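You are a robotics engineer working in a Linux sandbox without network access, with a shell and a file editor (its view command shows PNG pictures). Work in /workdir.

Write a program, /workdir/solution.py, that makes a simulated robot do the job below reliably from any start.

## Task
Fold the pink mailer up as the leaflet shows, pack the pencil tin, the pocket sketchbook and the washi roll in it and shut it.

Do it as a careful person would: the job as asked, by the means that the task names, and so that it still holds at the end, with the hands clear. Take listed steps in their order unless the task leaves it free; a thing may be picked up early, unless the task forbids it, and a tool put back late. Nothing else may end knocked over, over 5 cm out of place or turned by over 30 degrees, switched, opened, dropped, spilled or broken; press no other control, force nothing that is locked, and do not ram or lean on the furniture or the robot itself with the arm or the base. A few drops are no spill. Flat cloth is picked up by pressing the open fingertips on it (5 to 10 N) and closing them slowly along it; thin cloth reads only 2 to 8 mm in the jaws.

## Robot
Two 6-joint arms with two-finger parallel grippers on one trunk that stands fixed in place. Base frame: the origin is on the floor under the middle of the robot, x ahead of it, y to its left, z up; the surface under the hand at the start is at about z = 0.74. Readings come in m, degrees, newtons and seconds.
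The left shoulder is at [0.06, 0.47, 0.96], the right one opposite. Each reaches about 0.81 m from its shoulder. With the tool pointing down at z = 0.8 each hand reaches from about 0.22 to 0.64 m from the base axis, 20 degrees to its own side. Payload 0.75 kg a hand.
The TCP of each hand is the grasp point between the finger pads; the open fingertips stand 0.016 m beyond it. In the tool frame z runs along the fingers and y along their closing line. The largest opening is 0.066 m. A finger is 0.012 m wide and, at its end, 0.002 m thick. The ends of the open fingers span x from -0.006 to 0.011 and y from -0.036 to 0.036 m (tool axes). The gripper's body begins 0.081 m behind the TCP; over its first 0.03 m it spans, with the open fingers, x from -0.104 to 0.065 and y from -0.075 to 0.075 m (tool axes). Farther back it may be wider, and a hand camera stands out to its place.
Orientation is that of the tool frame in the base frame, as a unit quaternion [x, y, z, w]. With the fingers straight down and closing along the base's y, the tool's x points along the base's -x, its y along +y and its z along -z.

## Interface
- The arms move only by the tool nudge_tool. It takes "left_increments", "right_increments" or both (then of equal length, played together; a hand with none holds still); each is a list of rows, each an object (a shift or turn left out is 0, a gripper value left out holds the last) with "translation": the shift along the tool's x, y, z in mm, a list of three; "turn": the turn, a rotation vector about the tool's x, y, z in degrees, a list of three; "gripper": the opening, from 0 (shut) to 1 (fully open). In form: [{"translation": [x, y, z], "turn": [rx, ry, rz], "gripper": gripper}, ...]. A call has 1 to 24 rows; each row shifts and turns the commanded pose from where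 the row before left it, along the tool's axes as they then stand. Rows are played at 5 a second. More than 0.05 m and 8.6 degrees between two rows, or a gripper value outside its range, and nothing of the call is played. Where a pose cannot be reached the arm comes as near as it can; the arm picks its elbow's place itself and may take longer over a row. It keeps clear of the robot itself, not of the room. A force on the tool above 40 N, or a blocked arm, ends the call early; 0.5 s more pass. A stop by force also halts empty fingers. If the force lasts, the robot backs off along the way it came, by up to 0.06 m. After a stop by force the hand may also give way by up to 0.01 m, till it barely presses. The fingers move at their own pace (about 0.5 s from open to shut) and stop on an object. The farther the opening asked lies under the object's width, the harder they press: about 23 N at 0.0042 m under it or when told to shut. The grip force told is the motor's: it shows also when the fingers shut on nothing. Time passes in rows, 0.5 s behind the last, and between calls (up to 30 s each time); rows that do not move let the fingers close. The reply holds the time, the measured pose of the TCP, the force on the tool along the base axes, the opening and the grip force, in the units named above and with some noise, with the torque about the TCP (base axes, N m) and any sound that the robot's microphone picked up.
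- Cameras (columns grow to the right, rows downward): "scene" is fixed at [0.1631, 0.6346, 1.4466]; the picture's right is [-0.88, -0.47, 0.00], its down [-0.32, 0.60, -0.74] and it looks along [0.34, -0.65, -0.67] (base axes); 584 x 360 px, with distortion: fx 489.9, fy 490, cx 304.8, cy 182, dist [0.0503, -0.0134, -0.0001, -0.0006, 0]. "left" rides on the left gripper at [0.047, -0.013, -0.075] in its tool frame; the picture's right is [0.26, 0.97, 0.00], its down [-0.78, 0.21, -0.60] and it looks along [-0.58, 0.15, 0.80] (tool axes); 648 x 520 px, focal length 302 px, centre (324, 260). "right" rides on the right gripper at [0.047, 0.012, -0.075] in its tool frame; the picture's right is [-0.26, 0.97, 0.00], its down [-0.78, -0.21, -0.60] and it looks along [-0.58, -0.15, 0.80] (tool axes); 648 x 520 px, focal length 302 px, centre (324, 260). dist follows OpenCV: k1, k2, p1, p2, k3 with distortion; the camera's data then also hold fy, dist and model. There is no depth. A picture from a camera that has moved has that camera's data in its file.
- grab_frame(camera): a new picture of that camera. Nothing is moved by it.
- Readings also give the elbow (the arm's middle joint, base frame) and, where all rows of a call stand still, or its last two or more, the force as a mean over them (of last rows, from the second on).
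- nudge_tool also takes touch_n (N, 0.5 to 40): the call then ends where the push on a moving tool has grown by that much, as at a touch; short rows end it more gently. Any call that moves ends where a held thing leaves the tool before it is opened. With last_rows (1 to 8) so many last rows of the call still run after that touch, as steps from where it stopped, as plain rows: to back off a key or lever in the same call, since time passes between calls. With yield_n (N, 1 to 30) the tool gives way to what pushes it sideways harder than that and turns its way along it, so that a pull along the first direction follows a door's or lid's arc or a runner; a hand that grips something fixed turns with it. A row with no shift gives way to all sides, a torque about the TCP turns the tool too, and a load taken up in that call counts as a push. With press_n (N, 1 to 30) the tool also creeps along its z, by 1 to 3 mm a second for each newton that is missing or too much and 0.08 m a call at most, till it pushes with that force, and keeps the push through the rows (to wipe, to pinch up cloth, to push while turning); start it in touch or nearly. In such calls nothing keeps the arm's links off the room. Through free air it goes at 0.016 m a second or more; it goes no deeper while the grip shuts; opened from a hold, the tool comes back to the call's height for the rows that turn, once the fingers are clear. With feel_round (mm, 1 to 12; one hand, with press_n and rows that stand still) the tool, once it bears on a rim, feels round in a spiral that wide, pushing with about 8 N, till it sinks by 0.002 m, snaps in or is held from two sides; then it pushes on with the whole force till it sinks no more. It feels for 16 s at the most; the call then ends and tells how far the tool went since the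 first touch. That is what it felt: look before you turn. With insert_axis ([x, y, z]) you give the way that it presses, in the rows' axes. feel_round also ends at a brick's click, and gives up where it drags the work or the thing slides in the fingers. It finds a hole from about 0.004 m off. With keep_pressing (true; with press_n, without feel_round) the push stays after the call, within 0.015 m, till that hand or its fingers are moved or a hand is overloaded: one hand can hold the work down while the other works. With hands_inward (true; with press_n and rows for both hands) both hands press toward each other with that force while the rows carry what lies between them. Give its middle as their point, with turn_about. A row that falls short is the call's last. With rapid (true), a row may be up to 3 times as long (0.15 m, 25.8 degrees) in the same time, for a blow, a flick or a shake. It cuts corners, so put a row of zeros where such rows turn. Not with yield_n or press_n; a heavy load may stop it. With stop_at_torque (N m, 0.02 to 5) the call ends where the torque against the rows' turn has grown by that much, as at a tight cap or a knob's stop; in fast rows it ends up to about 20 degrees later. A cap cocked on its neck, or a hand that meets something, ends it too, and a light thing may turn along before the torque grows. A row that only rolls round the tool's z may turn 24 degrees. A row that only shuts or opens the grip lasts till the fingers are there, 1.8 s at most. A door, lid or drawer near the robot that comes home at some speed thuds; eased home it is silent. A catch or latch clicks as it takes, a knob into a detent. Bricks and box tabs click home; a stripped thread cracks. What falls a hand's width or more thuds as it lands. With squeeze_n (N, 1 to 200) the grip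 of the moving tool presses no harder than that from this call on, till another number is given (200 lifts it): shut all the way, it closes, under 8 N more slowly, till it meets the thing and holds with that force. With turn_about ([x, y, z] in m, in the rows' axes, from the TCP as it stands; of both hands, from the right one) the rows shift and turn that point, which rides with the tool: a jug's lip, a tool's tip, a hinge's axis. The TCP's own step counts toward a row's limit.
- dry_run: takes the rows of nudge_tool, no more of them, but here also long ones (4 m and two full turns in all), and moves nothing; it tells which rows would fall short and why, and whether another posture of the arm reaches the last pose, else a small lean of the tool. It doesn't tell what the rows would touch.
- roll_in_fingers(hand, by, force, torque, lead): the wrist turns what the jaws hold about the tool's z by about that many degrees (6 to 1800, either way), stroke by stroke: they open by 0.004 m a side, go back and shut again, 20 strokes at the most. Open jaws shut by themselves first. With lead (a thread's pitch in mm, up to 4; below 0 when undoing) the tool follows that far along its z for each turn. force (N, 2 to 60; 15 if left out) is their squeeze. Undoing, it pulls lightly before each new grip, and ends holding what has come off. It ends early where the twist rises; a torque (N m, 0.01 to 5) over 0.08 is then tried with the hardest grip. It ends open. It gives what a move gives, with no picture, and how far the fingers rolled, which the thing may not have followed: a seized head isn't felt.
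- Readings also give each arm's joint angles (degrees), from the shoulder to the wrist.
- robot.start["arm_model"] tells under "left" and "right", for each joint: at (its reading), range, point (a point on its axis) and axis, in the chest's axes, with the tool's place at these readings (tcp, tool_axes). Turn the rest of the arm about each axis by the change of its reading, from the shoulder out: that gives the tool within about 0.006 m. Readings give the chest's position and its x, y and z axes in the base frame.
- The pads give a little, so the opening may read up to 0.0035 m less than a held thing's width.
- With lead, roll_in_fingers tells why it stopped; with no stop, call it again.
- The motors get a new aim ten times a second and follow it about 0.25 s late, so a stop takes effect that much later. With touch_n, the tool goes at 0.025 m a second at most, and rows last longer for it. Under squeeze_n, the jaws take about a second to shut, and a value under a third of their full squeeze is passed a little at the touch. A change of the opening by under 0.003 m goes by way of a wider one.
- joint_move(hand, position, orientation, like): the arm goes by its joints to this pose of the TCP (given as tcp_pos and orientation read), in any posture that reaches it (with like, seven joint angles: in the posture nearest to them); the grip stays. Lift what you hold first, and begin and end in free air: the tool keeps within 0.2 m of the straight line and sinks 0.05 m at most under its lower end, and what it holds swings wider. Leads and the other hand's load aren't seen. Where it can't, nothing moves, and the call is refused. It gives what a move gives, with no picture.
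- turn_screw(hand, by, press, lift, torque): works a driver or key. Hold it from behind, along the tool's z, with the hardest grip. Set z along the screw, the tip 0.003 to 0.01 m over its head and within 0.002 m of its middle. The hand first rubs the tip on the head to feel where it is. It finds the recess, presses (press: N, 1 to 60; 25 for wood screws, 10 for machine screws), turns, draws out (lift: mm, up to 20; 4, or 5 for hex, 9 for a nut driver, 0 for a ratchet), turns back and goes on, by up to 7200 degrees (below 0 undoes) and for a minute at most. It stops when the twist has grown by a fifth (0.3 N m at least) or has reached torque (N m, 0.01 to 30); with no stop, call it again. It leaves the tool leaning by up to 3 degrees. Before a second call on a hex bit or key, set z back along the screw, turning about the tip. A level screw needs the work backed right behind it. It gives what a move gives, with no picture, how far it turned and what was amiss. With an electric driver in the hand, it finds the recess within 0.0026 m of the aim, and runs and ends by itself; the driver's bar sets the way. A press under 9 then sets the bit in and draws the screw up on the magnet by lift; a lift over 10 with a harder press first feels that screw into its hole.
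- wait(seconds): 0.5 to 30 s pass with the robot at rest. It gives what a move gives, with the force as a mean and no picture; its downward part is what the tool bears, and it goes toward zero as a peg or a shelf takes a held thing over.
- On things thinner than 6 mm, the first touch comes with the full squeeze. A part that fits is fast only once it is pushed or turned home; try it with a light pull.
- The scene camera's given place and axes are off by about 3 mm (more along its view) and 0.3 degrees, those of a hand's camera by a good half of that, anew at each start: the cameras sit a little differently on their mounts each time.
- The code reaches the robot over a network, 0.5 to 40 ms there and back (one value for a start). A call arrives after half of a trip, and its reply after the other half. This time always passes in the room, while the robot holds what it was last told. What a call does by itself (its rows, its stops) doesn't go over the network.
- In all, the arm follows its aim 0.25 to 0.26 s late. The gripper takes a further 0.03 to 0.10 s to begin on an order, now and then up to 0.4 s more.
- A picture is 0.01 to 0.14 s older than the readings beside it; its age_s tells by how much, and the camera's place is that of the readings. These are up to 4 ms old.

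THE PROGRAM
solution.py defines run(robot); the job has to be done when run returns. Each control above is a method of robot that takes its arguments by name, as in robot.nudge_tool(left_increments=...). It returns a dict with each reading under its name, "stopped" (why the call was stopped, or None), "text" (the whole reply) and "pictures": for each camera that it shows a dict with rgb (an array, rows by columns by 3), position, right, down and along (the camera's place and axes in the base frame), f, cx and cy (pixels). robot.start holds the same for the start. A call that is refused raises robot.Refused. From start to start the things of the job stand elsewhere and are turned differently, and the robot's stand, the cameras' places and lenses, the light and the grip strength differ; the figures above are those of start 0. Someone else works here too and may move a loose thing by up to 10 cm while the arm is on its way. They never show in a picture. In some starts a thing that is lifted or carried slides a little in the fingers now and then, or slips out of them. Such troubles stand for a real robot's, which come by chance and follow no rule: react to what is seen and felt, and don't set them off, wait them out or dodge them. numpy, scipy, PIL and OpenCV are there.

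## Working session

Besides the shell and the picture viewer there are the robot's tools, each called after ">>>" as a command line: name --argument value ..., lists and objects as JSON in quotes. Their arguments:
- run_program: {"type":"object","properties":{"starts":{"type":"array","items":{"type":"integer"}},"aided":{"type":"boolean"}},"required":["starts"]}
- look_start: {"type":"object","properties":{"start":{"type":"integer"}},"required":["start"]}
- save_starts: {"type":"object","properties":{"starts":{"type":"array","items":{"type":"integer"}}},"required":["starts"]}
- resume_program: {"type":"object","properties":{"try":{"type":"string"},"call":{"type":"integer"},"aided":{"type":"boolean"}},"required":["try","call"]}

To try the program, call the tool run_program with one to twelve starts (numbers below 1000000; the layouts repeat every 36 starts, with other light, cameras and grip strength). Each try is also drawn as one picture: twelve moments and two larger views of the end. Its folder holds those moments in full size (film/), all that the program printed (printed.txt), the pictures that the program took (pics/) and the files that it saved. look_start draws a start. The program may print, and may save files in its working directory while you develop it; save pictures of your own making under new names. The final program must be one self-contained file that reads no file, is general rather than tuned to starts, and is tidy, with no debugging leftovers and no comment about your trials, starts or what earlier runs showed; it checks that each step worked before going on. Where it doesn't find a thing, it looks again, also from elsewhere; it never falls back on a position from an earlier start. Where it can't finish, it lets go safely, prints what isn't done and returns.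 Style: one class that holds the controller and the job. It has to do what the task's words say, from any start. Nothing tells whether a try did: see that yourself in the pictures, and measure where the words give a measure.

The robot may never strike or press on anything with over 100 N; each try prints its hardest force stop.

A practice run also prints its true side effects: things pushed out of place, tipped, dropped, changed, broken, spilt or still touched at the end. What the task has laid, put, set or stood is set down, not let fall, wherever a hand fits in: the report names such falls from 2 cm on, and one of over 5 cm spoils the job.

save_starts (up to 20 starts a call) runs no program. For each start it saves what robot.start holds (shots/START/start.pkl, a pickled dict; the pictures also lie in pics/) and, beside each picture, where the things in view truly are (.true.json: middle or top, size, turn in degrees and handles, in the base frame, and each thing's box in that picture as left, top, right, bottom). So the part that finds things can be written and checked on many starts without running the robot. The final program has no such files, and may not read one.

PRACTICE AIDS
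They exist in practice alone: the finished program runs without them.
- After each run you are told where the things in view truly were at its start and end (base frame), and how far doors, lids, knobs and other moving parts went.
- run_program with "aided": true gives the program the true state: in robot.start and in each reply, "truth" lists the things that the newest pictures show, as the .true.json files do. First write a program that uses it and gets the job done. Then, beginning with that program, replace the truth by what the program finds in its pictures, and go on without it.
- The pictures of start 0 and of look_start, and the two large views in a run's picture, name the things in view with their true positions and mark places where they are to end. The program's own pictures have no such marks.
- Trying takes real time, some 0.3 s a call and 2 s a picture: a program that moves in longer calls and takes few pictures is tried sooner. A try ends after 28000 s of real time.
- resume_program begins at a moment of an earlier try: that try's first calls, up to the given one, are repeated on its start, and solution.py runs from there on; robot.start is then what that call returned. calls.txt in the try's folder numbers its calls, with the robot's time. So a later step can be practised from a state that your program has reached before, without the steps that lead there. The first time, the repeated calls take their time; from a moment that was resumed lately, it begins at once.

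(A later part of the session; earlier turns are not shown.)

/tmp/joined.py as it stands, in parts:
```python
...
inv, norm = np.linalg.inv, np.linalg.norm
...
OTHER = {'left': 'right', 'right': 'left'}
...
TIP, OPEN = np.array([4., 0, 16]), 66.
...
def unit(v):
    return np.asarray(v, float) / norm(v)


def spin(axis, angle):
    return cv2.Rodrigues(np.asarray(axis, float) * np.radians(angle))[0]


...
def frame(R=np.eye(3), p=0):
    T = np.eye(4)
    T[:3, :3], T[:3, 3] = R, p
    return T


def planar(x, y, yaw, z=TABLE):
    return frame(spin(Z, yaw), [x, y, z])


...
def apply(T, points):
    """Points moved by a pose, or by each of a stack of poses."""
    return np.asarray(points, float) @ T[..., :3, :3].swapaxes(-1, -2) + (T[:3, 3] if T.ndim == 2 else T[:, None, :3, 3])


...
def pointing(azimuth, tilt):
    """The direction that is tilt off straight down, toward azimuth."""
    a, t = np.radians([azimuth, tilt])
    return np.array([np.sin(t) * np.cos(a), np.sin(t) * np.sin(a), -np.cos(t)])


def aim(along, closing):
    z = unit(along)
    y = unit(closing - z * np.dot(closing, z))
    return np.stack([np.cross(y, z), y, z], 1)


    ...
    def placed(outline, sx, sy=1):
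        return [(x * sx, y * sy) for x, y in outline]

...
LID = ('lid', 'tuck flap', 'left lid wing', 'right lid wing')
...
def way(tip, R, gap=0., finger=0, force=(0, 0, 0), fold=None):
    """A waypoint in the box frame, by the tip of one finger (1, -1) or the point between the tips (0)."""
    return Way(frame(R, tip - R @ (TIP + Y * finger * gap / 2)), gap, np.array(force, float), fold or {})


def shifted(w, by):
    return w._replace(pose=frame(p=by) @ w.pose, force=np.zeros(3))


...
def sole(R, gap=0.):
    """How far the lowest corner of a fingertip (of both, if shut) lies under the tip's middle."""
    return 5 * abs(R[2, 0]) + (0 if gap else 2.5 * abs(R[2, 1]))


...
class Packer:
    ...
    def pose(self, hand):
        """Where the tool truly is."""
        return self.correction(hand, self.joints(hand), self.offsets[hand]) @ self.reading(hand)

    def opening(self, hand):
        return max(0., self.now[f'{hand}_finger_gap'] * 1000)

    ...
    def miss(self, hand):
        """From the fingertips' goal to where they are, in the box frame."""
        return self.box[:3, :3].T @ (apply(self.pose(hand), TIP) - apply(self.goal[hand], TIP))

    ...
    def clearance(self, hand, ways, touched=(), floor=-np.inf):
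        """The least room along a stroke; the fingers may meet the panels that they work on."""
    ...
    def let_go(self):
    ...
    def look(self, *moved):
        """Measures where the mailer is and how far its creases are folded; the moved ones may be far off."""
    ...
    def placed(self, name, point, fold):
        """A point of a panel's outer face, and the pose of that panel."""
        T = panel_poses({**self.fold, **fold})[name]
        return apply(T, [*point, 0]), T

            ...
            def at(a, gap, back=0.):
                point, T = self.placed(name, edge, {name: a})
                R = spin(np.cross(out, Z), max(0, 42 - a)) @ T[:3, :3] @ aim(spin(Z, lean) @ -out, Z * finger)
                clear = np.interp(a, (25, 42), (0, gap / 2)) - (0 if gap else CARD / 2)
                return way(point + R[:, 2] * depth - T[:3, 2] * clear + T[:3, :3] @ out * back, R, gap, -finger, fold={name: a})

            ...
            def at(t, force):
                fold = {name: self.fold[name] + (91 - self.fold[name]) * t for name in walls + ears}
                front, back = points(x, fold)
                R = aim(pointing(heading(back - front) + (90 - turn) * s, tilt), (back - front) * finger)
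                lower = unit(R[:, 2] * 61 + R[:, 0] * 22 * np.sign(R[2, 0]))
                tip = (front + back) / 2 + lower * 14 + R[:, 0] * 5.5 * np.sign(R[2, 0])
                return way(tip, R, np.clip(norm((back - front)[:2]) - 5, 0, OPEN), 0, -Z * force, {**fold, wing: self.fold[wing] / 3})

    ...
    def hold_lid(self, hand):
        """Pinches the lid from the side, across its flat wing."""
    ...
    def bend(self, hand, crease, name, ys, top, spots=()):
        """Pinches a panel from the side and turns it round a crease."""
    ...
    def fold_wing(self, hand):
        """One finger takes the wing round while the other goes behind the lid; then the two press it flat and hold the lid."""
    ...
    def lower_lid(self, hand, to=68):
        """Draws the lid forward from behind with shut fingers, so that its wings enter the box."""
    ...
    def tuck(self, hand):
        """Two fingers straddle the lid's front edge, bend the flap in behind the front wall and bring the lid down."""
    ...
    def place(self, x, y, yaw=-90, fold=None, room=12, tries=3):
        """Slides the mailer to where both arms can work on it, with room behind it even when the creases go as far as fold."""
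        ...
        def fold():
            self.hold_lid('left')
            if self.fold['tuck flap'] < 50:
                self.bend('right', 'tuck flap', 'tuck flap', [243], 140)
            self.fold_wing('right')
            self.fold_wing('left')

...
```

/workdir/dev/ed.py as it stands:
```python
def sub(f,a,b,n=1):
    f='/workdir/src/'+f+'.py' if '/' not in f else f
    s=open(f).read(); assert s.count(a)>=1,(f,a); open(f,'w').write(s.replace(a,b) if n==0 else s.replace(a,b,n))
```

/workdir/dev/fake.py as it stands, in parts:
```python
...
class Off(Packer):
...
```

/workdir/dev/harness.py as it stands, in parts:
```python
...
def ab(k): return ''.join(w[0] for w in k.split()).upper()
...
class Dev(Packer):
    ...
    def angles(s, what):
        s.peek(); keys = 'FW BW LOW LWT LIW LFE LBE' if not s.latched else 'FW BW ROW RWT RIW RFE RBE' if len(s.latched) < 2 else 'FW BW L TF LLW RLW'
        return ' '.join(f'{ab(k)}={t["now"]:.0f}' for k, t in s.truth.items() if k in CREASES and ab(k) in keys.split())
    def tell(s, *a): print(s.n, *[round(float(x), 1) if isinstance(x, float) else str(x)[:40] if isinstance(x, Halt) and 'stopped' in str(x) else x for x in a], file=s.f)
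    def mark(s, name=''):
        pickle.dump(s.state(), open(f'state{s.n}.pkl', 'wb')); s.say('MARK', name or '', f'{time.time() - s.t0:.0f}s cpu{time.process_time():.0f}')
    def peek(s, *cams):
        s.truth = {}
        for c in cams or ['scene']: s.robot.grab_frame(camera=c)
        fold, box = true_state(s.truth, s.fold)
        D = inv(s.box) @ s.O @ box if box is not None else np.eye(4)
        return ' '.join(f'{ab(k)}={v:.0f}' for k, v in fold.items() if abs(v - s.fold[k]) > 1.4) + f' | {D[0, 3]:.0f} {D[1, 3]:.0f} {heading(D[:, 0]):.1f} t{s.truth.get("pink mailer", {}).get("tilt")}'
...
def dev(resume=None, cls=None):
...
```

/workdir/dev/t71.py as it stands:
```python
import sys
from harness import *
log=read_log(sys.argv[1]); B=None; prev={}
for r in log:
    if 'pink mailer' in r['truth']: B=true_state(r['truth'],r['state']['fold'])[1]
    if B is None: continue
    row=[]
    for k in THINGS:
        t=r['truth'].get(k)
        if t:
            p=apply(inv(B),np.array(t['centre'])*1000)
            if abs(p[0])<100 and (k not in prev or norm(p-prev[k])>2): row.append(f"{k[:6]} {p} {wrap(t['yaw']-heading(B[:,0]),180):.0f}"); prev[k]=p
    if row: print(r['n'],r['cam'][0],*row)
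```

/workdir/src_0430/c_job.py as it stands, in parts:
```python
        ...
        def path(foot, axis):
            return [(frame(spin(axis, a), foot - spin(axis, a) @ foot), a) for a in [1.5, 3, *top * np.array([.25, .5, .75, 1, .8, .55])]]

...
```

View /workdir/view/a.png

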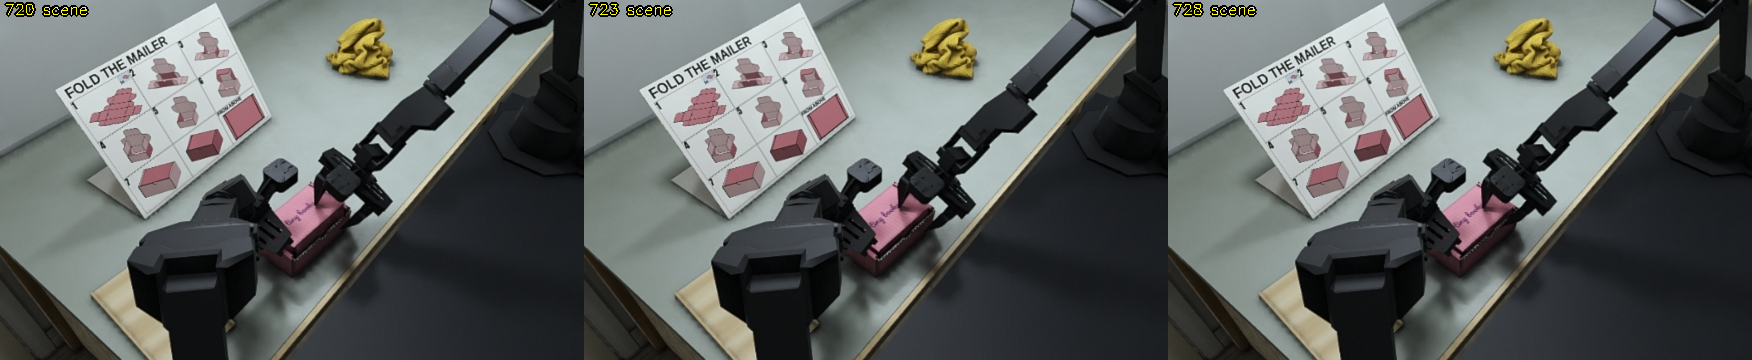

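```bash
cd /workdir/dev; cat fake.py; sed -n 1,200p feas.py | cut -c1-220
```

```text
import sys; sys.path.insert(0,'/workdir/dev')
from harness import *
class FakeRobot:
    def __init__(s,n=29):
        s.start=pickle.load(open(f'/workdir/shots/{n}/start.pkl','rb')); s.o={k:v for k,v in s.start.items() if k not in('pictures','truth','text')}; s.o['stopped']=None; s.o['text']=''; s.calls=0; s.rows=0
        s.T={h:frame(Rotation.from_quat(s.o[h+'_orientation']).as_matrix(),np.array(s.o[h+'_tcp_pos'])*1000) for h in HANDS}
    def nudge_tool(s,**a):
        s.calls+=1
        for h in HANDS:
            for r in a.get(h+'_increments',[]):
                s.rows+=1
                assert norm(r.get('translation',[0,0,0]))<=50 and norm(r.get('turn',[0,0,0]))<=8.6
                s.T[h]=s.T[h]@frame(spin(r.get('turn',[0,0,0]),1),r.get('translation',[0,0,0]))
                if 'gripper' in r: s.o[h+'_finger_gap']=max(r['gripper']*.066,.06*('squeeze_n' in a))
            q=inverse(h,s.T[h]); s.o[h+'_joint angles']=np.insert(q,2,0); s.o[h+'_tcp_pos']=s.T[h][:3,3]/1000; s.o[h+'_orientation']=Rotation.from_matrix(s.T[h][:3,:3]).as_quat()
        return dict(s.o)
    def wait(s,seconds): return dict(s.o)
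class Off(Packer):
    quiet=('braced','lid','rolled','released','press','pinched','closed','carried','pressed','slid','travel','tool')
    def __init__(s,box,**fold):
        super().__init__(FakeRobot()); s.box=box; s.t=time.time()
        s.bias={h:np.zeros(6) for h in HANDS}
        s.set(**fold)
    def set(s,**fold):
        for k in CREASES:
            if ab(k) in fold: s.fold[k]=float(fold[ab(k)])
    def say(s,*a):
        if isinstance(a[0],list): return
        if a[0]=='travel' and a[2]<5 or a[0] not in s.quiet: print(*[round(float(x),1) if isinstance(x,float) else x for x in a],f'({time.time()-s.t:.1f}s)'); s.t=time.time()
    def peek(s,*a): return ''
    def miss(s,h): return np.zeros(3)
    def explain(s,hand,ways,touched):
        out=[]
        for w in ways:
            fold={**s.fold,**w.fold}; P=panel_poses(fold); q=inverse(hand,s.box@w.pose)
            t=[(s.reach(hand,w.pose[None],w.gap)[0],'reach%s'%np.minimum(q-LIMITS[0],LIMITS[1]-q).argmin())]
            if s.holding==OTHER[hand]: t.append((hand_distance(w.pose,w.gap,s.arm_points(s.holding,s.here(s.holding)))-4,'hand'))
            for n in CREASES:
                c=apply(P[n],panel_points(n)); c=c[c[:,2]>5]
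                t.append((hand_distance(w.pose,w.gap,c,BODY)-5,'B'+ab(n)))
                if n not in touched: t.append((hand_distance(w.pose,w.gap,c,FINGERS)+2,'F'+ab(n)))
            out.append('%.0f:%s'%min(t))
        print('   ',' '.join(out),ways[1].pose[:3,2].round(2)*100,ways[-2].pose[:3,2].round(2)*100,ways[1].pose[:3,0].round(1))
    def roomiest(s,hand,strokes,touched):
        strokes=list(strokes)
        try: w=super().roomiest(hand,strokes,touched)
        except Halt:
            s.explain(hand,max(strokes,key=lambda k:s.clearance(hand,k,touched)),touched); raise
        if s.clearance(hand,w,touched)<3: s.explain(hand,w,touched)
        return w
from fake import *
import multiprocessing as mp
class F(Off):
    def say(s,*a):
        if a[0]=='room': s.rooms.append(a[3])
        if a[0]=='plan': s.rooms.append(a[2])
        if a[0] in('hold','seat'): s.rooms.append(a[1])
        if a[0]=='nip': s.rooms.append(a[2])
    def explain(s,*a): pass
    def mark(s): pass
    def travel(s,hand,to): s.goal[hand]=s.box@to.pose; s.gap[hand]=to.gap
    def move(s,h,w,*a,**k): s.goal[h]=s.box@w[-1].pose; s.gap[h]=w[-1].gap
    def settle(s,*a): pass
    def opening(s,h): return 60
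    def route(s,hand,*a):
        r=super().route(hand,*a); s.rooms.append(s.reach(hand,r,0).min()); return r
P=dict(LIW=20,RIW=20,RLW=18)
E=dict(P,FW=57,BW=57,LFE=85,LBE=85,RFE=85,RBE=85)
def left(s):
    s.brace('right','front'); s.set(FW=72); s.brace('right','back'); s.set(BW=70); s.brace('right',*ENDS); s.open_lid('left',-100); s.set(L=-45)
    s.roll_over('left',())
def right(s):
    s.lift('right','right outer wall','right inner wall',[(214,-20)],100,[(-81,0,66)],1.5,16); s.set(ROW=48,RWT=3)
    s.roll_over('right',[(-81,y,66) for y in (0,-20,20)])
def lid(s):
    s.hold_lid('left'); s.bend('right','tuck flap','tuck flap',[243],140); s.fold_wing('right'); s.fold_wing('left')
def close(s):
    s.lower_lid('right'); s.set(L=21); s.tuck('right')
LW=dict(E,FW=83,BW=83,L=-45,LOW=90,LWT=84,LIW=96,LFE=90,LBE=90,RFE=90,RBE=90)
RW=dict(LW,ROW=90,RWT=80,RIW=100)
ST={'nipL':({},lambda s:s.start('left inner wall')),
 'nipR':({},lambda s:s.start('right inner wall')),
 'nipW':({},lambda s:s.start('right lid wing')),
 'back1':(P,lambda s:s.lift('right','back wall','right lid wing',[(103,196.5)],108,[(-20,0),(-40,0),(-60,0),(-60,-25)],1.5)),
 'nipF':(dict(P,BW=66),lambda s:s.start('front wall')),
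 'front':(dict(P,BW=66,FW=16),lambda s:s.lift('right','front wall','front wall',[(24,-114.3),(44,-114.3),(62,-114.3)],144,[(-25,30),(-45,30),(-60,25),(-100,20)],3,22)),
 'back2':(dict(P,BW=40,L=2),lambda s:s.bend_back_wall()),
 **{'ear'+h[0]+e[0]:(dict(P,BW=57 if h=='right' else 67,L=6,RLW=26,FW=62 if h=='right' else 72),lambda s,h=h,e=e:s.swing(h,e)) for h in HANDS for e in('front','back')},
 'over':(dict(E,LOW=89,LWT=70,LIW=106,L=-45,FW=88,BW=88),lambda s:s.roll_over('left',())),
 'liftL':(E,lambda s:s.lift('left','left outer wall','left inner wall',[(-214,-20)],100,[(20,0),(40,0),(0,0)],1.5,16)),'left':(dict(E,LOW=48,LWT=3),left),'again':(dict(E,LOW=50,LWT=30,LIW=70,L=-45,FW=88,BW=88),lambda s:s
def one(a):
    name,p=a; s=F(planar(*p[:3]),**ST[name][0]); s.rear=(*p,np.inf)[3]; s.rooms=[]; t=time.time()
    try: ST[name][1](s); e=''
    except Halt as x: e='X'
    return ','.join('%.0f'%r for r in s.rooms)+e, time.time()-t
if __name__=='__main__':
    names=sys.argv[1].split(','); poses=eval(sys.argv[2])
    with mp.Pool(2) as pool: R=pool.map(one,[(n,p) for p in poses for n in names],1)
    print(names,['%.1f'%np.mean([r[1] for r in R[i::len(names)]]) for i in range(len(names))])
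    for i,p in enumerate(poses): print(*p,':',' | '.join(r[0] for r in R[i*len(names):][:len(names)]))
```

```bash
cd /workdir/dev; cat > t72.py <<'E'
from fake import *
RW=dict(FW=85,BW=90,LOW=90,LWT=86,LIW=94,ROW=90,RWT=86,RIW=94,LFE=90,LBE=90,RFE=90,RBE=90,LLW=102,RLW=102,TF=61)
for L in (-30,-39,-49,-60):
  for p in ((340,0,-90),(300,0,-90)):
    s=Off(planar(*p),L=L,**RW); out=[]
    for name,th in THINGS.items():
        row=[]
        for tilt in 0,10,20,30,-10:
            R=aim(pointing(90,tilt),X); best=-99
            for turn in 0,180:
                T=frame(spin(Z,turn),[*th.spot,3])
                low=way(apply(T,Z*(3.5+sole(R,OPEN))),T[:3,:3]@R,th.size[0]+7)
                best=max(best,s.clearance('left',[shifted(low,-far*low.pose[:3,2]) for far in (115,90,70,50,28,0)]))
            row.append(round(best) if best>-99 else None)
        out.append(row)
    print(L,p,out)
E
python t72.py
```

```text
-30 (340, 0, -90) [[-5, 1, 1, -19, -14], [-17, -8, 4, -3, -25], [8, 0, -12, -30, 3]]
-30 (300, 0, -90) [[-5, -10, -29, -32, -14], [-17, -8, -7, -25, -23], [8, -10, -23, -37, 3]]
-39 (340, 0, -90) [[1, 1, 1, -19, 3], [-17, -2, 4, -3, -19], [8, 0, -12, -30, 6]]
-39 (300, 0, -90) [[1, -10, -21, -32, 3], [-17, -2, -7, -25, -17], [8, -10, -24, -36, 6]]
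-49 (340, 0, -90) [[1, 2, 1, -19, 3], [-11, 4, 4, -3, -2], [8, 0, -12, -25, 6]]
-49 (300, 0, -90) [[1, -10, -24, -31, 3], [-11, 4, -7, -25, -2], [8, -10, -25, -25, 6]]
-60 (340, 0, -90) [[3, 4, 1, -19, 3], [-5, 4, 4, -3, 4], [8, 0, -12, -25, 6]]
-60 (300, 0, -90) [[3, -10, -24, -26, 3], [-5, 4, -7, -25, 4], [8, -5, -22, -25, 6]]
```

```bash
cd /workdir; cat > solution.py <<'E'
import sys; sys.path.insert(0,'/workdir/dev')
from harness import *
class S(Dev):
    step=False
    def move(s,hand,ways,*a,**k):
        if not s.step: return super().move(hand,ways,*a,**k)
        for i,w in enumerate(ways):
            super().move(hand,[w],*a,**(k if i==len(ways)-1 else {}))
            p=s.peek(); s.tell('W',hand[0],{ab(k):round(v) for k,v in w.fold.items()},round(w.gap),s.opening(hand),s.miss(hand),s.miss(OTHER[hand]),p)
    def travel(s,*a):
        st,s.step=s.step,False; super().travel(*a); s.step=st
def job(s):
    s.hold_lid('left'); s.bend('right','tuck flap','tuck flap',[243],140); s.mark('tf')
    s.step=True
    s.fold_wing('right'); s.mark('w1'); s.fold_wing('left'); s.mark('w2'); s.let_go(); s.step=False; s.look(*LID)
run=dev(('107_start29',621),S)(job)
E
```

```text
(no output)
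```

>>> resume_program --try "107_start29" --call 621 --aided true

```text
start 29: the program ran to its end; ended at 1106 s after 108 calls; force stops 0; side effects: none; picture: runs/109_start29/film.png
truly, at the start (base frame, m): pink mailer middle [0.366, -0.065, 0.741], turned -102.0 degrees; pencil tin middle [0.52, 0.273, 0.754], turned -90.0 degrees; pink mailer inside top [0.37, -0.066, 0.743], turned -102.0 degrees; pocket sketchbook middle [0.367, 0.285, 0.754], turned -11.0 degrees; washi roll middle [0.445, 0.279, 0.754], turned -95.0 degrees; pink mailer front wall middle [0.286, -0.048, 0.741], turned to 0.0 degrees (shut 90.0, open 0.0); pink mailer back wall middle [0.448, -0.083, 0.741], turned to -0.0 degrees (shut 90.0, open 0.0); pink mailer right outer wall middle [0.342, -0.178, 0.741], turned to -0.0 degrees (shut 90.0, open 0.0); pink mailer right front ear middle [0.265, -0.148, 0.741], turned to -0.0 degrees (shut 90.0, open 0.0); order board middle [0.445, 0.279, 0.745], turned -95.0 degrees; pink mailer left front ear middle [0.308, 0.052, 0.741], turned to -0.0 degrees (shut 90.0, open 0.0); pink mailer left outer wall middle [0.39, 0.047, 0.741], turned to -0.0 degrees (shut 90.0, open 0.0); pink mailer right back ear middle [0.425, -0.182, 0.741], turned to 0.0 degrees (shut 90.0, open 0.0); pink mailer right wall top middle [0.335, -0.212, 0.741], turned to -0.0 degrees (shut 90.0, open 0.0); pink mailer left back ear middle [0.468, 0.018, 0.741], turned to 0.0 degrees (shut 90.0, open 0.0); pink mailer left wall top middle [0.398, 0.081, 0.741], turned to -0.0 degrees (shut 90.0, open 0.0)
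truly, at the end (base frame, m): pink mailer middle [0.339, -0.008, 0.741], turned -92.0 degrees; pencil tin middle [0.336, 0.034, 0.751], turned -176.0 degrees; pink mailer inside top [0.343, -0.008, 0.743], turned -92.0 degrees; pocket sketchbook middle [0.361, -0.029, 0.751], turned 177.0 degrees; washi roll middle [0.316, -0.023, 0.751], turned 119.0 degrees; pink mailer right lid wing middle [0.413, -0.077, 0.853], turned to 103.6 degrees (shut 90.0, open 0.0); pink mailer left lid wing middle [0.417, 0.057, 0.853], turned to 102.5 degrees (shut 90.0, open 0.0); pink mailer tuck flap middle [0.457, -0.011, 0.893], turned to 72.8 degrees (shut 90.0, open 0.0); pink mailer left wall top middle [0.341, 0.072, 0.805], turned to 85.1 degrees (shut 90.0, open 0.0); pink mailer right wall top middle [0.337, -0.088, 0.804], turned to 94.4 degrees (shut 90.0, open 0.0); pink mailer lid middle [0.429, -0.01, 0.836], turned to -50.8 degrees (shut 90.0, open 0.0); pink mailer right back ear middle [0.365, -0.089, 0.772], turned to 89.4 degrees (shut 90.0, open 0.0); pink mailer left back ear middle [0.37, 0.071, 0.772], turned to 89.4 degrees (shut 90.0, open 0.0); pink mailer left inner wall middle [0.341, 0.068, 0.774], turned to 94.2 degrees (shut 90.0, open 0.0); pink mailer left outer wall middle [0.341, 0.076, 0.773], turned to 89.6 degrees (shut 90.0, open 0.0); pink mailer right outer wall middle [0.336, -0.091, 0.773], turned to 89.6 degrees (shut 90.0, open 0.0)
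truly, parts that move: pink mailer front wall turns from 90 (shut) to 0 (open) degrees: 0 at the start, 0 to 86.2 on the way, 86.2 at the end; pink mailer back wall turns from 90 (shut) to 0 (open) degrees: -0 at the start, -0 to 90.2 on the way, 89.9 at the end; pink mailer right outer wall turns from 90 (shut) to 0 (open) degrees: -0 at the start, -0 to 89.6 on the way, 89.6 at the end; pink mailer right front ear turns from 90 (shut) to 0 (open) degrees: -0 at the start, -0 to 89.4 on the way, 89.4 at the end; pink mailer left front ear turns from 90 (shut) to 0 (open) degrees: -0 at the start, -0 to 89.4 on the way, 89.4 at the end; pink mailer left outer wall turns from 90 (shut) to 0 (open) degrees: -0 at the start, -0 to 89.6 on the way, 89.6 at the end; pink mailer right back ear turns from 90 (shut) to 0 (open) degrees: 0 at the start, 0 to 89.4 on the way, 89.4 at the end; pink mailer right wall top turns from 90 (shut) to 0 (open) degrees: -0 at the start, -0 to 94.6 on the way, 94.4 at the end
```

```bash
cd /workdir; ./o 109 | cut -c1-170; cd dev; python t71.py 109
```

```text
627 lid held 1.9 [0.1 1.3 -0.2] LLW=0 L=-49 BW=90 TF=0 RLW=16
634 pinched 2.3 [-0.6 -0.1 0.1]
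637 bent 2.3 [1.6 0. 0.5] LLW=0 RLW=-6 TF=140 L=-49 BW=90
640 MARK tf 36s
643 W r {'RLW': 0} 46 46.1 [-0.6 -0.7 1.3] [1.3 1.2 -0.6] LWT=85 LIW=94 RLW=3 | 1 -1 -0.8 t0
645 W r {} 46 46.1 [-0.8 2.3 -0.1] [1.3 1.2 -0.6] LWT=85 LIW=94 RLW=3 | 1 -1 -0.8 t0
647 W r {} 46 46.1 [0.9 0.2 -2.1] [1.3 1.3 -0.6] LWT=85 LIW=94 RLW=3 | 1 -1 -0.8 t0
649 W r {'RLW': -25} 46 46.1 [0.8 -1.7 -0.7] [1.3 1.3 -0.6] LWT=85 LIW=94 RLW=3 RWT=94 | 1 -1 -0.8 t0
651 W r {'RLW': -6} 46 46.1 [-0.2 -1. -1.1] [1.3 1.3 -0.6] LWT=85 LIW=94 RLW=6 RWT=94 | 1 -1 -0.8 t0
653 W r {'RLW': 13} 46 46.1 [0.2 -2. -0.5] [1.3 1.3 -0.6] LWT=85 LIW=94 RLW=20 RWT=94 | 1 -1 -0.8 t0
655 W r {'RLW': 32} 46 45.8 [2.4 -0.9 -1.4] [1.4 1. -0.4] LWT=85 LIW=94 RLW=30 RWT=94 | 1 -2 -0.8 t1
657 W r {'RLW': 52} 46 46.1 [4. 0.8 -1.7] [1.3 0.9 -0.4] LWT=85 LIW=94 RLW=47 RWT=94 | 1 -2 -0.8 t1
659 W r {'RLW': 71} 46 46.2 [4.8 2.6 -0.5] [1.3 0.9 -0.4] LWT=85 LIW=94 RLW=66 RWT=94 | 1 -2 -0.8 t1
661 W r {'RLW': 90} 46 46.3 [3.9 1.5 -0.8] [1.1 1.2 -0.4] LWT=85 LIW=94 RLW=89 RWT=94 | 0 -1 -0.8 t0
663 W r {'RLW': 126} 46 46.1 [2.6 0. -2.2] [0.6 1.9 -0.4] LWT=85 LIW=94 RLW=130 RWT=94 | -0 -1 -0.8 t0
665 W r {'RLW': 142} 42 42.3 [1.2 0.1 -3. ] [0.5 2.1 -0.5] LWT=85 LIW=94 RLW=148 RWT=94 | -0 -1 -0.8 t0
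667 W r {'RLW': 157} 25 25.3 [1.3 -1.6 -1.2] [0.4 2.2 -0.5] LWT=85 LIW=94 RLW=161 RWT=94 | -0 -1 -0.8 t0
669 W r {'RLW': 170} 0 9.4 [4.9 1.3 -3.8] [-0.3 2.8 -0.3] LWT=85 LIW=94 RLW=172 RWT=94 | -1 -0 -0.8 t1
670 wing pressed 9.4 [4.9 1.3 -3.8] RLW=172 LLW=0 L=-49 TF=73 BW=90
672 W l {} 56 56.1 [-0.3 3.2 -1.7] [1.7 -0.2 -3.1] LWT=85 LIW=94 RLW=172 RWT=94 | -4 -1 -0.8 t1
674 W l {} 56 56.1 [-0.8 2. -1.3] [1.5 -0.2 -3.2] LWT=85 LIW=94 RLW=172 RWT=94 | -4 -0 -0.8 t1
676 W l {} 56 56.1 [-0.8 1.1 -0.2] [1.3 -0.1 -3.2] LWT=85 RLW=172 RWT=94 RIW=85 | -4 -1 -0.8 t1
678 W l {} 56 56.1 [-1.2 1.5 0.4] [1.2 -0.1 -3.2] RLW=172 RWT=94 RIW=85 | -4 -1 -0.8 t0
678 MARK w1 69s
681 W l {'LLW': 0} 46 46.0 [0.1 -1.5 -0.3] [1. 0. -3.2] LWT=85 RLW=172 RWT=94 RIW=85 | -5 -1 -0.8 t0
683 W l {'LLW': -25} 46 46.0 [-0.9 -0.7 -0. ] [0.9 0.1 -3.2] LWT=85 RLW=172 RWT=94 RIW=85 | -5 -1 -0.8 t0
685 W l {'LLW': -6} 46 46.2 [-0.8 -1.3 -2.3] [0.8 0.1 -3.2] LLW=10 LWT=85 RLW=172 RWT=94 RIW=85 | -5 -0 -0.8 t0
687 W l {'LLW': 13} 46 45.9 [-1.3 -0.2 -2.9] [0.2 -0.6 -3.1] LLW=20 LWT=85 RLW=172 RWT=94 RIW=85 | -6 -1 -0.8 t0
689 W l {'LLW': 32} 46 45.8 [-3.7 1.1 -4.2] [-1. -1.8 -3. ] LLW=34 LWT=85 RLW=172 RWT=94 RIW=85 | -7 -2 -0.8 t0
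691 W l {'LLW': 52} 46 45.9 [-3.2 2.3 -2.9] [-1. -1.8 -3. ] LLW=58 LWT=85 LIW=94 RLW=172 RWT=94 | -7 -2 -0.8 t0
693 W l {'LLW': 71} 46 45.7 [-3.5 3.8 -2.3] [-0.5 -1.4 -3.2] LLW=79 LWT=85 LIW=94 RLW=172 RWT=94 | -7 -2 -0.8 t0
695 W l {'LLW': 90} 46 46.0 [-3.3 2.9 -0.9] [-0. -0.5 -3.4] LLW=100 LWT=85 LIW=94 RLW=172 RWT=94 | -6 -1 -0.8 t0
697 W l {'LLW': 126} 46 46.1 [-2.8 1.8 -0.7] [1.5 1.1 -3.5] LLW=133 LWT=85 LIW=94 RLW=172 RWT=94 | -5 1 -0.8 t0
699 W l {'LLW': 142} 42 42.1 [-0.6 -0.3 -0.3] [1.5 1.3 -3.7] LLW=142 LWT=85 LIW=94 RLW=172 RWT=94 RIW=85 | -5 1 -0.8 t0
701 W l {'LLW': 157} 25 25.2 [-1.8 0. -0.3] [0.5 0. -3.6] LLW=160 LWT=85 LIW=94 RLW=172 RWT=94 RIW=85 | -6 -0 -0.8 t0
703 W l {'LLW': 170} 0 9.1 [-5.4 4.5 -3.8] [1.1 1. -3.2] LLW=172 LWT=85 LIW=94 RLW=172 RWT=94 RIW=85 | -6 1 -0.8 t0
704 wing pressed 9.1 [-5.4 4.5 -3.8] RLW=172 LLW=172 L=-49 TF=73 BW=90
706 W r {'RLW': 157} 25 25.1 [-0.5 -2.1 -3.6] [-2.1 1.2 -3.4] LLW=172 LWT=85 LIW=94 RLW=167 RWT=94 RIW=85 | -3 -2 -1.8 t1
708 W r {'RLW': 132} 46 46.1 [0.3 -2.2 -2.6] [-1.8 1.2 -3.4] LLW=172 LWT=85 LIW=94 RLW=143 RWT=94 RIW=85 | -3 -2 -1.8 t1
710 W r {'RLW': 102} 66 66.1 [0.8 -1.1 -2.7] [-1.6 1.2 -3.4] LLW=172 LWT=85 RLW=104 RWT=94 RIW=85 | -3 -2 -1.8 t1
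712 W r {'RLW': 102} 66 66.1 [1.9 -0.9 -1.9] [-1.7 1.1 -3.4] LLW=172 LWT=85 RLW=104 RWT=94 RIW=85 | -3 -2 -1.8 t1
714 W r {'RLW': 102} 66 66.1 [1. 0.2 -1.2] [-1.5 1.2 -3.4] LLW=172 LWT=85 LIW=94 RLW=104 RWT=94 | -2 -2 -1.8 t1
714 MARK w2 100s
716 W l {'LLW': 157} 25 25.1 [0.8 -1.5 -2.8] [1.1 -0.2 -1.1] L=-50 LLW=158 LWT=85 LIW=94 RLW=104 RWT=94 | -3 -1 -2.8 t0
718 W l {'LLW': 132} 46 46.3 [-0.7 -1.1 -1.8] [1.1 -0.3 -0.9] L=-51 LLW=126 LWT=85 LIW=94 RLW=104 RWT=94 | -3 -1 -2.8 t0
720 W l {'LLW': 102} 66 65.8 [-0.2 -1. -2.2] [1.3 -0.5 -0.5] L=-51 LWT=85 LIW=94 RLW=104 RWT=94 | -3 -1 -2.8 t0
722 W l {'LLW': 102} 66 65.8 [-0.9 1.1 -0.3] [1.4 -0.6 -0.3] L=-51 LWT=85 LIW=94 RLW=104 RWT=94 | -3 -1 -2.8 t0
724 W l {'LLW': 102} 66 65.8 [-1.3 1.1 -0.6] [1.4 -0.7 -0. ] LWT=85 LIW=94 RLW=104 RWT=94 RIW=85 | -2 -0 -2.8 t0
729 LOOK 1213/1414 (340,-3,-91) d(-3,-0,-2) L=-51 TF=74 LLW=102 RLW=105 RWT=82(!94) err -0.4 0.2 0.3
729 MARK end 114s
627 s pencil [-41.7  -2.6  11. ] -86 pocket [19.7 24.3 11. ] -90 washi  [ 15.9 -20.6  11. ] 32
657 s pocket [19.9 24.5 13. ] 89
699 s pocket [21.  22.8 12. ] 89
```

```bash
cd /workdir/dev; python - <<'E'
from ed import sub
sub('c_job', """        stages = [*np.linspace((lid, flap), (52, 126), 6), (60, 126), (69, 122)]
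""", """        stages = [*np.linspace((lid, flap), (50, 121), 6), (60, 120), (69, 116)]
""")
sub('c_job', """            def at(lid, flap, tilt=None):
                fold = {'lid': lid, 'tuck flap': flap, 'back wall': 90}
                rear, front = self.placed('lid', (x * s, 177), fold)[0], self.placed('tuck flap', (x * s, 247), fold)[0]
                across = unit(rear - front) if tilt is None else spin(X, tilt) @ Y
                R = aim(spin(across, lean * s) @ np.cross(across, X), across * finger)
                return way(rear + R[:, 2] * -5.5 * np.sin(np.radians(lean)), R, norm(rear - front) if tilt is None else OPEN, finger, fold=fold)

            ways = list(itertools.starmap(at, stages)) + [at(71, 108, 24), at(80, 98, 16), at(91, 90, 16)]
""", """            def at(lid, flap, tilt=None, gap=OPEN):
                fold = {'lid': lid, 'tuck flap': flap, 'back wall': 90}
                rear, front = self.placed('lid', (x * s, 177), fold)[0], self.placed('tuck flap', (x * s, 247), fold)[0]
                across, gap = (unit(rear - front), norm(rear - front)) if tilt is None else (spin(X, tilt) @ Y, gap)
                R = aim(spin(across, lean * s) @ np.cross(across, X), across * finger)
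                return way(rear + R[:, 2] * -5.5 * np.sin(np.radians(lean)), R, gap, finger, -Z * np.clip(lid / 5 - 12, 0, 3), fold)

            ways = list(itertools.starmap(at, stages + [(73, 104, 14, 42), (75, 100, 8), (82, 96, 8), (91, 90, 16)]))
""")
sub('c_job', """        self.move(hand, ways[2:], 40)
        self.press_shut""", """        self.move(hand, ways[2:-4], 40)
        self.move(hand, ways[-4:], 15)
        self.press_shut""")
E
cd ..; cat > solution.py <<'E'
import sys; sys.path.insert(0,'/workdir/dev')
from harness import *
class S(Dev):
    step=False
    def move(s,hand,ways,*a,**k):
        if not s.step: return super().move(hand,ways,*a,**k)
        for i,w in enumerate(ways):
            super().move(hand,[w],*a,**(k if i==len(ways)-1 else {x:v for x,v in k.items() if x!='rest'}))
            s.tell('W',{ab(k):round(v) for k,v in w.fold.items()},round(w.gap),s.opening(hand),s.miss(hand),np.array(s.now[hand+'_force']),s.angles(''))
    def travel(s,*a):
        st,s.step=s.step,False; super().travel(*a); s.step=st
    def press_shut(s,*a):
        s.mark('press'); pickle.dump(a,open('press.pkl','wb')); super().press_shut(*a)
def job(s):
    s.place(350, 0, -94); s.lower_lid('right'); s.look('lid'); s.mark('lowered'); s.step=True; s.tuck('right'); s.step=False; s.let_go(); s.look('lid','tuck flap')
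run=dev(('109_start29',729),S)(job)
E
```

```text
(no output)
```

>>> resume_program --try "109_start29" --call 729 --aided true

```text
start 29: the program ran to its end; ended at 1172 s after 65 calls; force stops 0; side effects: none; picture: runs/110_start29/film.png
truly, at the start (base frame, m): pink mailer middle [0.366, -0.065, 0.741], turned -102.0 degrees; pencil tin middle [0.52, 0.273, 0.754], turned -90.0 degrees; pink mailer inside top [0.37, -0.066, 0.743], turned -102.0 degrees; pocket sketchbook middle [0.367, 0.285, 0.754], turned -11.0 degrees; washi roll middle [0.445, 0.279, 0.754], turned -95.0 degrees; pink mailer front wall middle [0.286, -0.048, 0.741], turned to 0.0 degrees (shut 90.0, open 0.0); pink mailer back wall middle [0.448, -0.083, 0.741], turned to -0.0 degrees (shut 90.0, open 0.0); pink mailer right outer wall middle [0.342, -0.178, 0.741], turned to -0.0 degrees (shut 90.0, open 0.0); pink mailer right front ear middle [0.265, -0.148, 0.741], turned to -0.0 degrees (shut 90.0, open 0.0); order board middle [0.445, 0.279, 0.745], turned -95.0 degrees; pink mailer left front ear middle [0.308, 0.052, 0.741], turned to -0.0 degrees (shut 90.0, open 0.0); pink mailer left outer wall middle [0.39, 0.047, 0.741], turned to -0.0 degrees (shut 90.0, open 0.0); pink mailer right back ear middle [0.425, -0.182, 0.741], turned to 0.0 degrees (shut 90.0, open 0.0); pink mailer right wall top middle [0.335, -0.212, 0.741], turned to -0.0 degrees (shut 90.0, open 0.0); pink mailer left back ear middle [0.468, 0.018, 0.741], turned to 0.0 degrees (shut 90.0, open 0.0); pink mailer left wall top middle [0.398, 0.081, 0.741], turned to -0.0 degrees (shut 90.0, open 0.0)
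truly, at the end (base frame, m): pink mailer middle [0.338, -0.008, 0.741], turned -92.0 degrees; pencil tin middle [0.336, 0.034, 0.751], turned -176.0 degrees; pink mailer right wall top middle [0.336, -0.088, 0.804], turned to 93.7 degrees (shut 90.0, open 0.0); pink mailer left wall top middle [0.341, 0.072, 0.805], turned to 85.2 degrees (shut 90.0, open 0.0); pink mailer right lid wing middle [0.339, -0.075, 0.783], turned to 103.2 degrees (shut 90.0, open 0.0); pink mailer lid middle [0.342, -0.008, 0.806], turned to 90.0 degrees (shut 90.0, open 0.0); pink mailer left lid wing middle [0.343, 0.059, 0.783], turned to 101.0 degrees (shut 90.0, open 0.0); pink mailer right outer wall middle [0.336, -0.092, 0.773], turned to 89.6 degrees (shut 90.0, open 0.0); pink mailer right inner wall middle [0.336, -0.084, 0.773], turned to 85.7 degrees (shut 90.0, open 0.0); pink mailer right front ear middle [0.307, -0.087, 0.772], turned to 89.4 degrees (shut 90.0, open 0.0); pink mailer left inner wall middle [0.34, 0.068, 0.774], turned to 94.1 degrees (shut 90.0, open 0.0); pink mailer left outer wall middle [0.341, 0.075, 0.773], turned to 89.6 degrees (shut 90.0, open 0.0); pink mailer left front ear middle [0.311, 0.073, 0.772], turned to 89.4 degrees (shut 90.0, open 0.0); pink mailer tuck flap middle [0.291, -0.007, 0.779], turned to 89.2 degrees (shut 90.0, open 0.0); pink mailer front wall middle [0.286, -0.007, 0.773], turned to 88.9 degrees (shut 90.0, open 0.0); pink mailer back wall middle [0.391, -0.009, 0.773], turned to 88.5 degrees (shut 90.0, open 0.0)
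truly, parts that move: pink mailer front wall turns from 90 (shut) to 0 (open) degrees: 0 at the start, 0 to 88.9 on the way, 88.9 at the end; pink mailer back wall turns from 90 (shut) to 0 (open) degrees: -0 at the start, -0 to 91.2 on the way, 88.5 at the end; pink mailer right outer wall turns from 90 (shut) to 0 (open) degrees: -0 at the start, -0 to 89.6 on the way, 89.6 at the end; pink mailer right front ear turns from 90 (shut) to 0 (open) degrees: -0 at the start, -0 to 89.4 on the way, 89.4 at the end; pink mailer left front ear turns from 90 (shut) to 0 (open) degrees: -0 at the start, -0 to 89.5 on the way, 89.4 at the end; pink mailer left outer wall turns from 90 (shut) to 0 (open) degrees: -0 at the start, -0 to 89.8 on the way, 89.6 at the end; pink mailer right back ear turns from 90 (shut) to 0 (open) degrees: 0 at the start, 0 to 89.4 on the way, 89.4 at the end; pink mailer right wall top turns from 90 (shut) to 0 (open) degrees: -0 at the start, -0 to 94.6 on the way, 93.7 at the end
```

```bash
cd /workdir; ./o 110 | cut -c1-170
```

```text
729 place [350. 0.]
738 lowered [2.1 1.9 -3.4] LLW=102 RLW=103 L=68 TF=73
743 LOOK 269/385 (339,-2,-91) d(-1,-2,0) L=22 RWT=82(!94) err -0.8 -1.1 0.3
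743 MARK lowered 26s
747 W {'L': 22, 'TF': 74, 'BW': 90} 58 59.0 [0.9 0.8 -1.7] [0.1 -0.1 1.6] LLW=102 TF=73 RLW=103 L=22 BW=91 FW=86
749 W {} 59 59.0 [-0.1 -0.7 -2.4] [7. 5.6 -1.9] LLW=102 TF=73 RLW=103 L=22 BW=91 FW=86
751 W {} 59 59.0 [0.2 -0.7 -0.7] [6.9 5.1 -1.8] LLW=102 TF=73 RLW=103 L=22 BW=91 FW=86
753 W {'L': 22, 'TF': 74, 'BW': 90} 58 59.0 [-0.2 -0.2 1.3] [1.8 0.4 2.7] LLW=102 TF=73 L=22 RLW=103 BW=91 FW=86
755 W {'L': 28, 'TF': 84, 'BW': 90} 54 54.3 [-1.1 -1.9 2.2] [5. 5.6 -0.1] LLW=102 TF=78 L=29 RLW=103 BW=91 FW=86
757 W {'L': 33, 'TF': 93, 'BW': 90} 51 50.2 [-1.7 -2.8 2.8] [3. 5. -0.1] LLW=102 TF=84 L=36 RLW=103 BW=91 FW=86
759 W {'L': 39, 'TF': 102, 'BW': 90} 46 46.4 [-2.3 -3.8 2.9] [2.5 3.9 0.5] LLW=102 TF=94 L=42 RLW=103 BW=91 FW=86
761 W {'L': 44, 'TF': 112, 'BW': 90} 42 41.8 [-2.6 -4. 3.3] [3.5 5.4 0.1] LLW=102 TF=104 L=46 RLW=103
763 W {'L': 50, 'TF': 121, 'BW': 90} 37 37.6 [-3.1 -4.8 2.4] [0.8 4.7 0. ] LLW=102 TF=112 L=51 RLW=103 FW=86
765 W {'L': 60, 'TF': 120, 'BW': 90} 38 37.6 [-2.9 -3.2 1.3] [0.3 1.6 3.8] LLW=102 TF=115 L=60 RLW=103 FW=86
767 W {'L': 69, 'TF': 116, 'BW': 90} 40 37.6 [-1. -3.5 -1. ] [-0.3 1.8 3.2] LLW=102 TF=112 L=72 RLW=103 FW=86
769 W {'L': 73, 'TF': 104, 'BW': 90} 42 40.7 [0.2 -1.6 -1.5] [-1.4 -2.2 3. ] LLW=102 TF=99 L=74 RLW=103 FW=86
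771 W {'L': 75, 'TF': 100, 'BW': 90} 66 66.1 [2.3 4.1 -2. ] [0.4 -1.7 1.8] LLW=102 TF=100 RLW=103 L=74 FW=86
773 W {'L': 82, 'TF': 96, 'BW': 90} 66 66.1 [3.4 2.8 -1.6] [1.5 1.6 4.7] LLW=102 TF=96 RLW=103 L=81 FW=86
775 W {'L': 91, 'TF': 90, 'BW': 90} 66 66.1 [3.6 2.8 -1.8] [1. 1.4 4.3] LLW=101 TF=88 FW=86 L=91 RLW=103
775 MARK press 62s
777 W {'L': 91, 'TF': 90, 'BW': 90} 66 66.1 [4.3 2.7 -2.4] [1.1 -0.7 14.5] LLW=101 TF=88 FW=86 RLW=103 L=92
778 on lid [4.3 2.7 -2.4] LLW=101 TF=88 FW=86 RLW=103 L=92
780 W {'L': 91, 'TF': 90, 'BW': 90} 40 47.0 [3.9 2.1 -3. ] [-1.8 -4.2 14.8] LLW=101 L=92 RLW=103 TF=88 FW=89
781 shut 47.0 [3.9 2.1 -3. ] LLW=101 L=92 RLW=103 TF=88 FW=89
783 W {'L': 91, 'TF': 90, 'BW': 90} 56 56.2 [0.8 1.5 -0. ] [1.8 -0.5 -3.1] LLW=101 TF=89 L=90 RLW=103 FW=89
785 W {'L': 91, 'TF': 90, 'BW': 90} 56 56.2 [0.5 1.5 0.2] [0.2 0.4 -4.1] LLW=101 L=90 TF=89 RLW=103 FW=89
787 W {'L': 91, 'TF': 90, 'BW': 90} 56 56.2 [0.4 0.1 0.4] [1.8 4.8 -2.4] LLW=101 L=90 TF=89 FW=89 BW=88 RLW=103
794 LOOK 431/686 (340,-4,-91) d(1,1,-0) L=90 TF=85(!89) RWT=82(!94) RIW=98(!86) err 0.1 -0.0 -0.1
794 MARK end 78s
```

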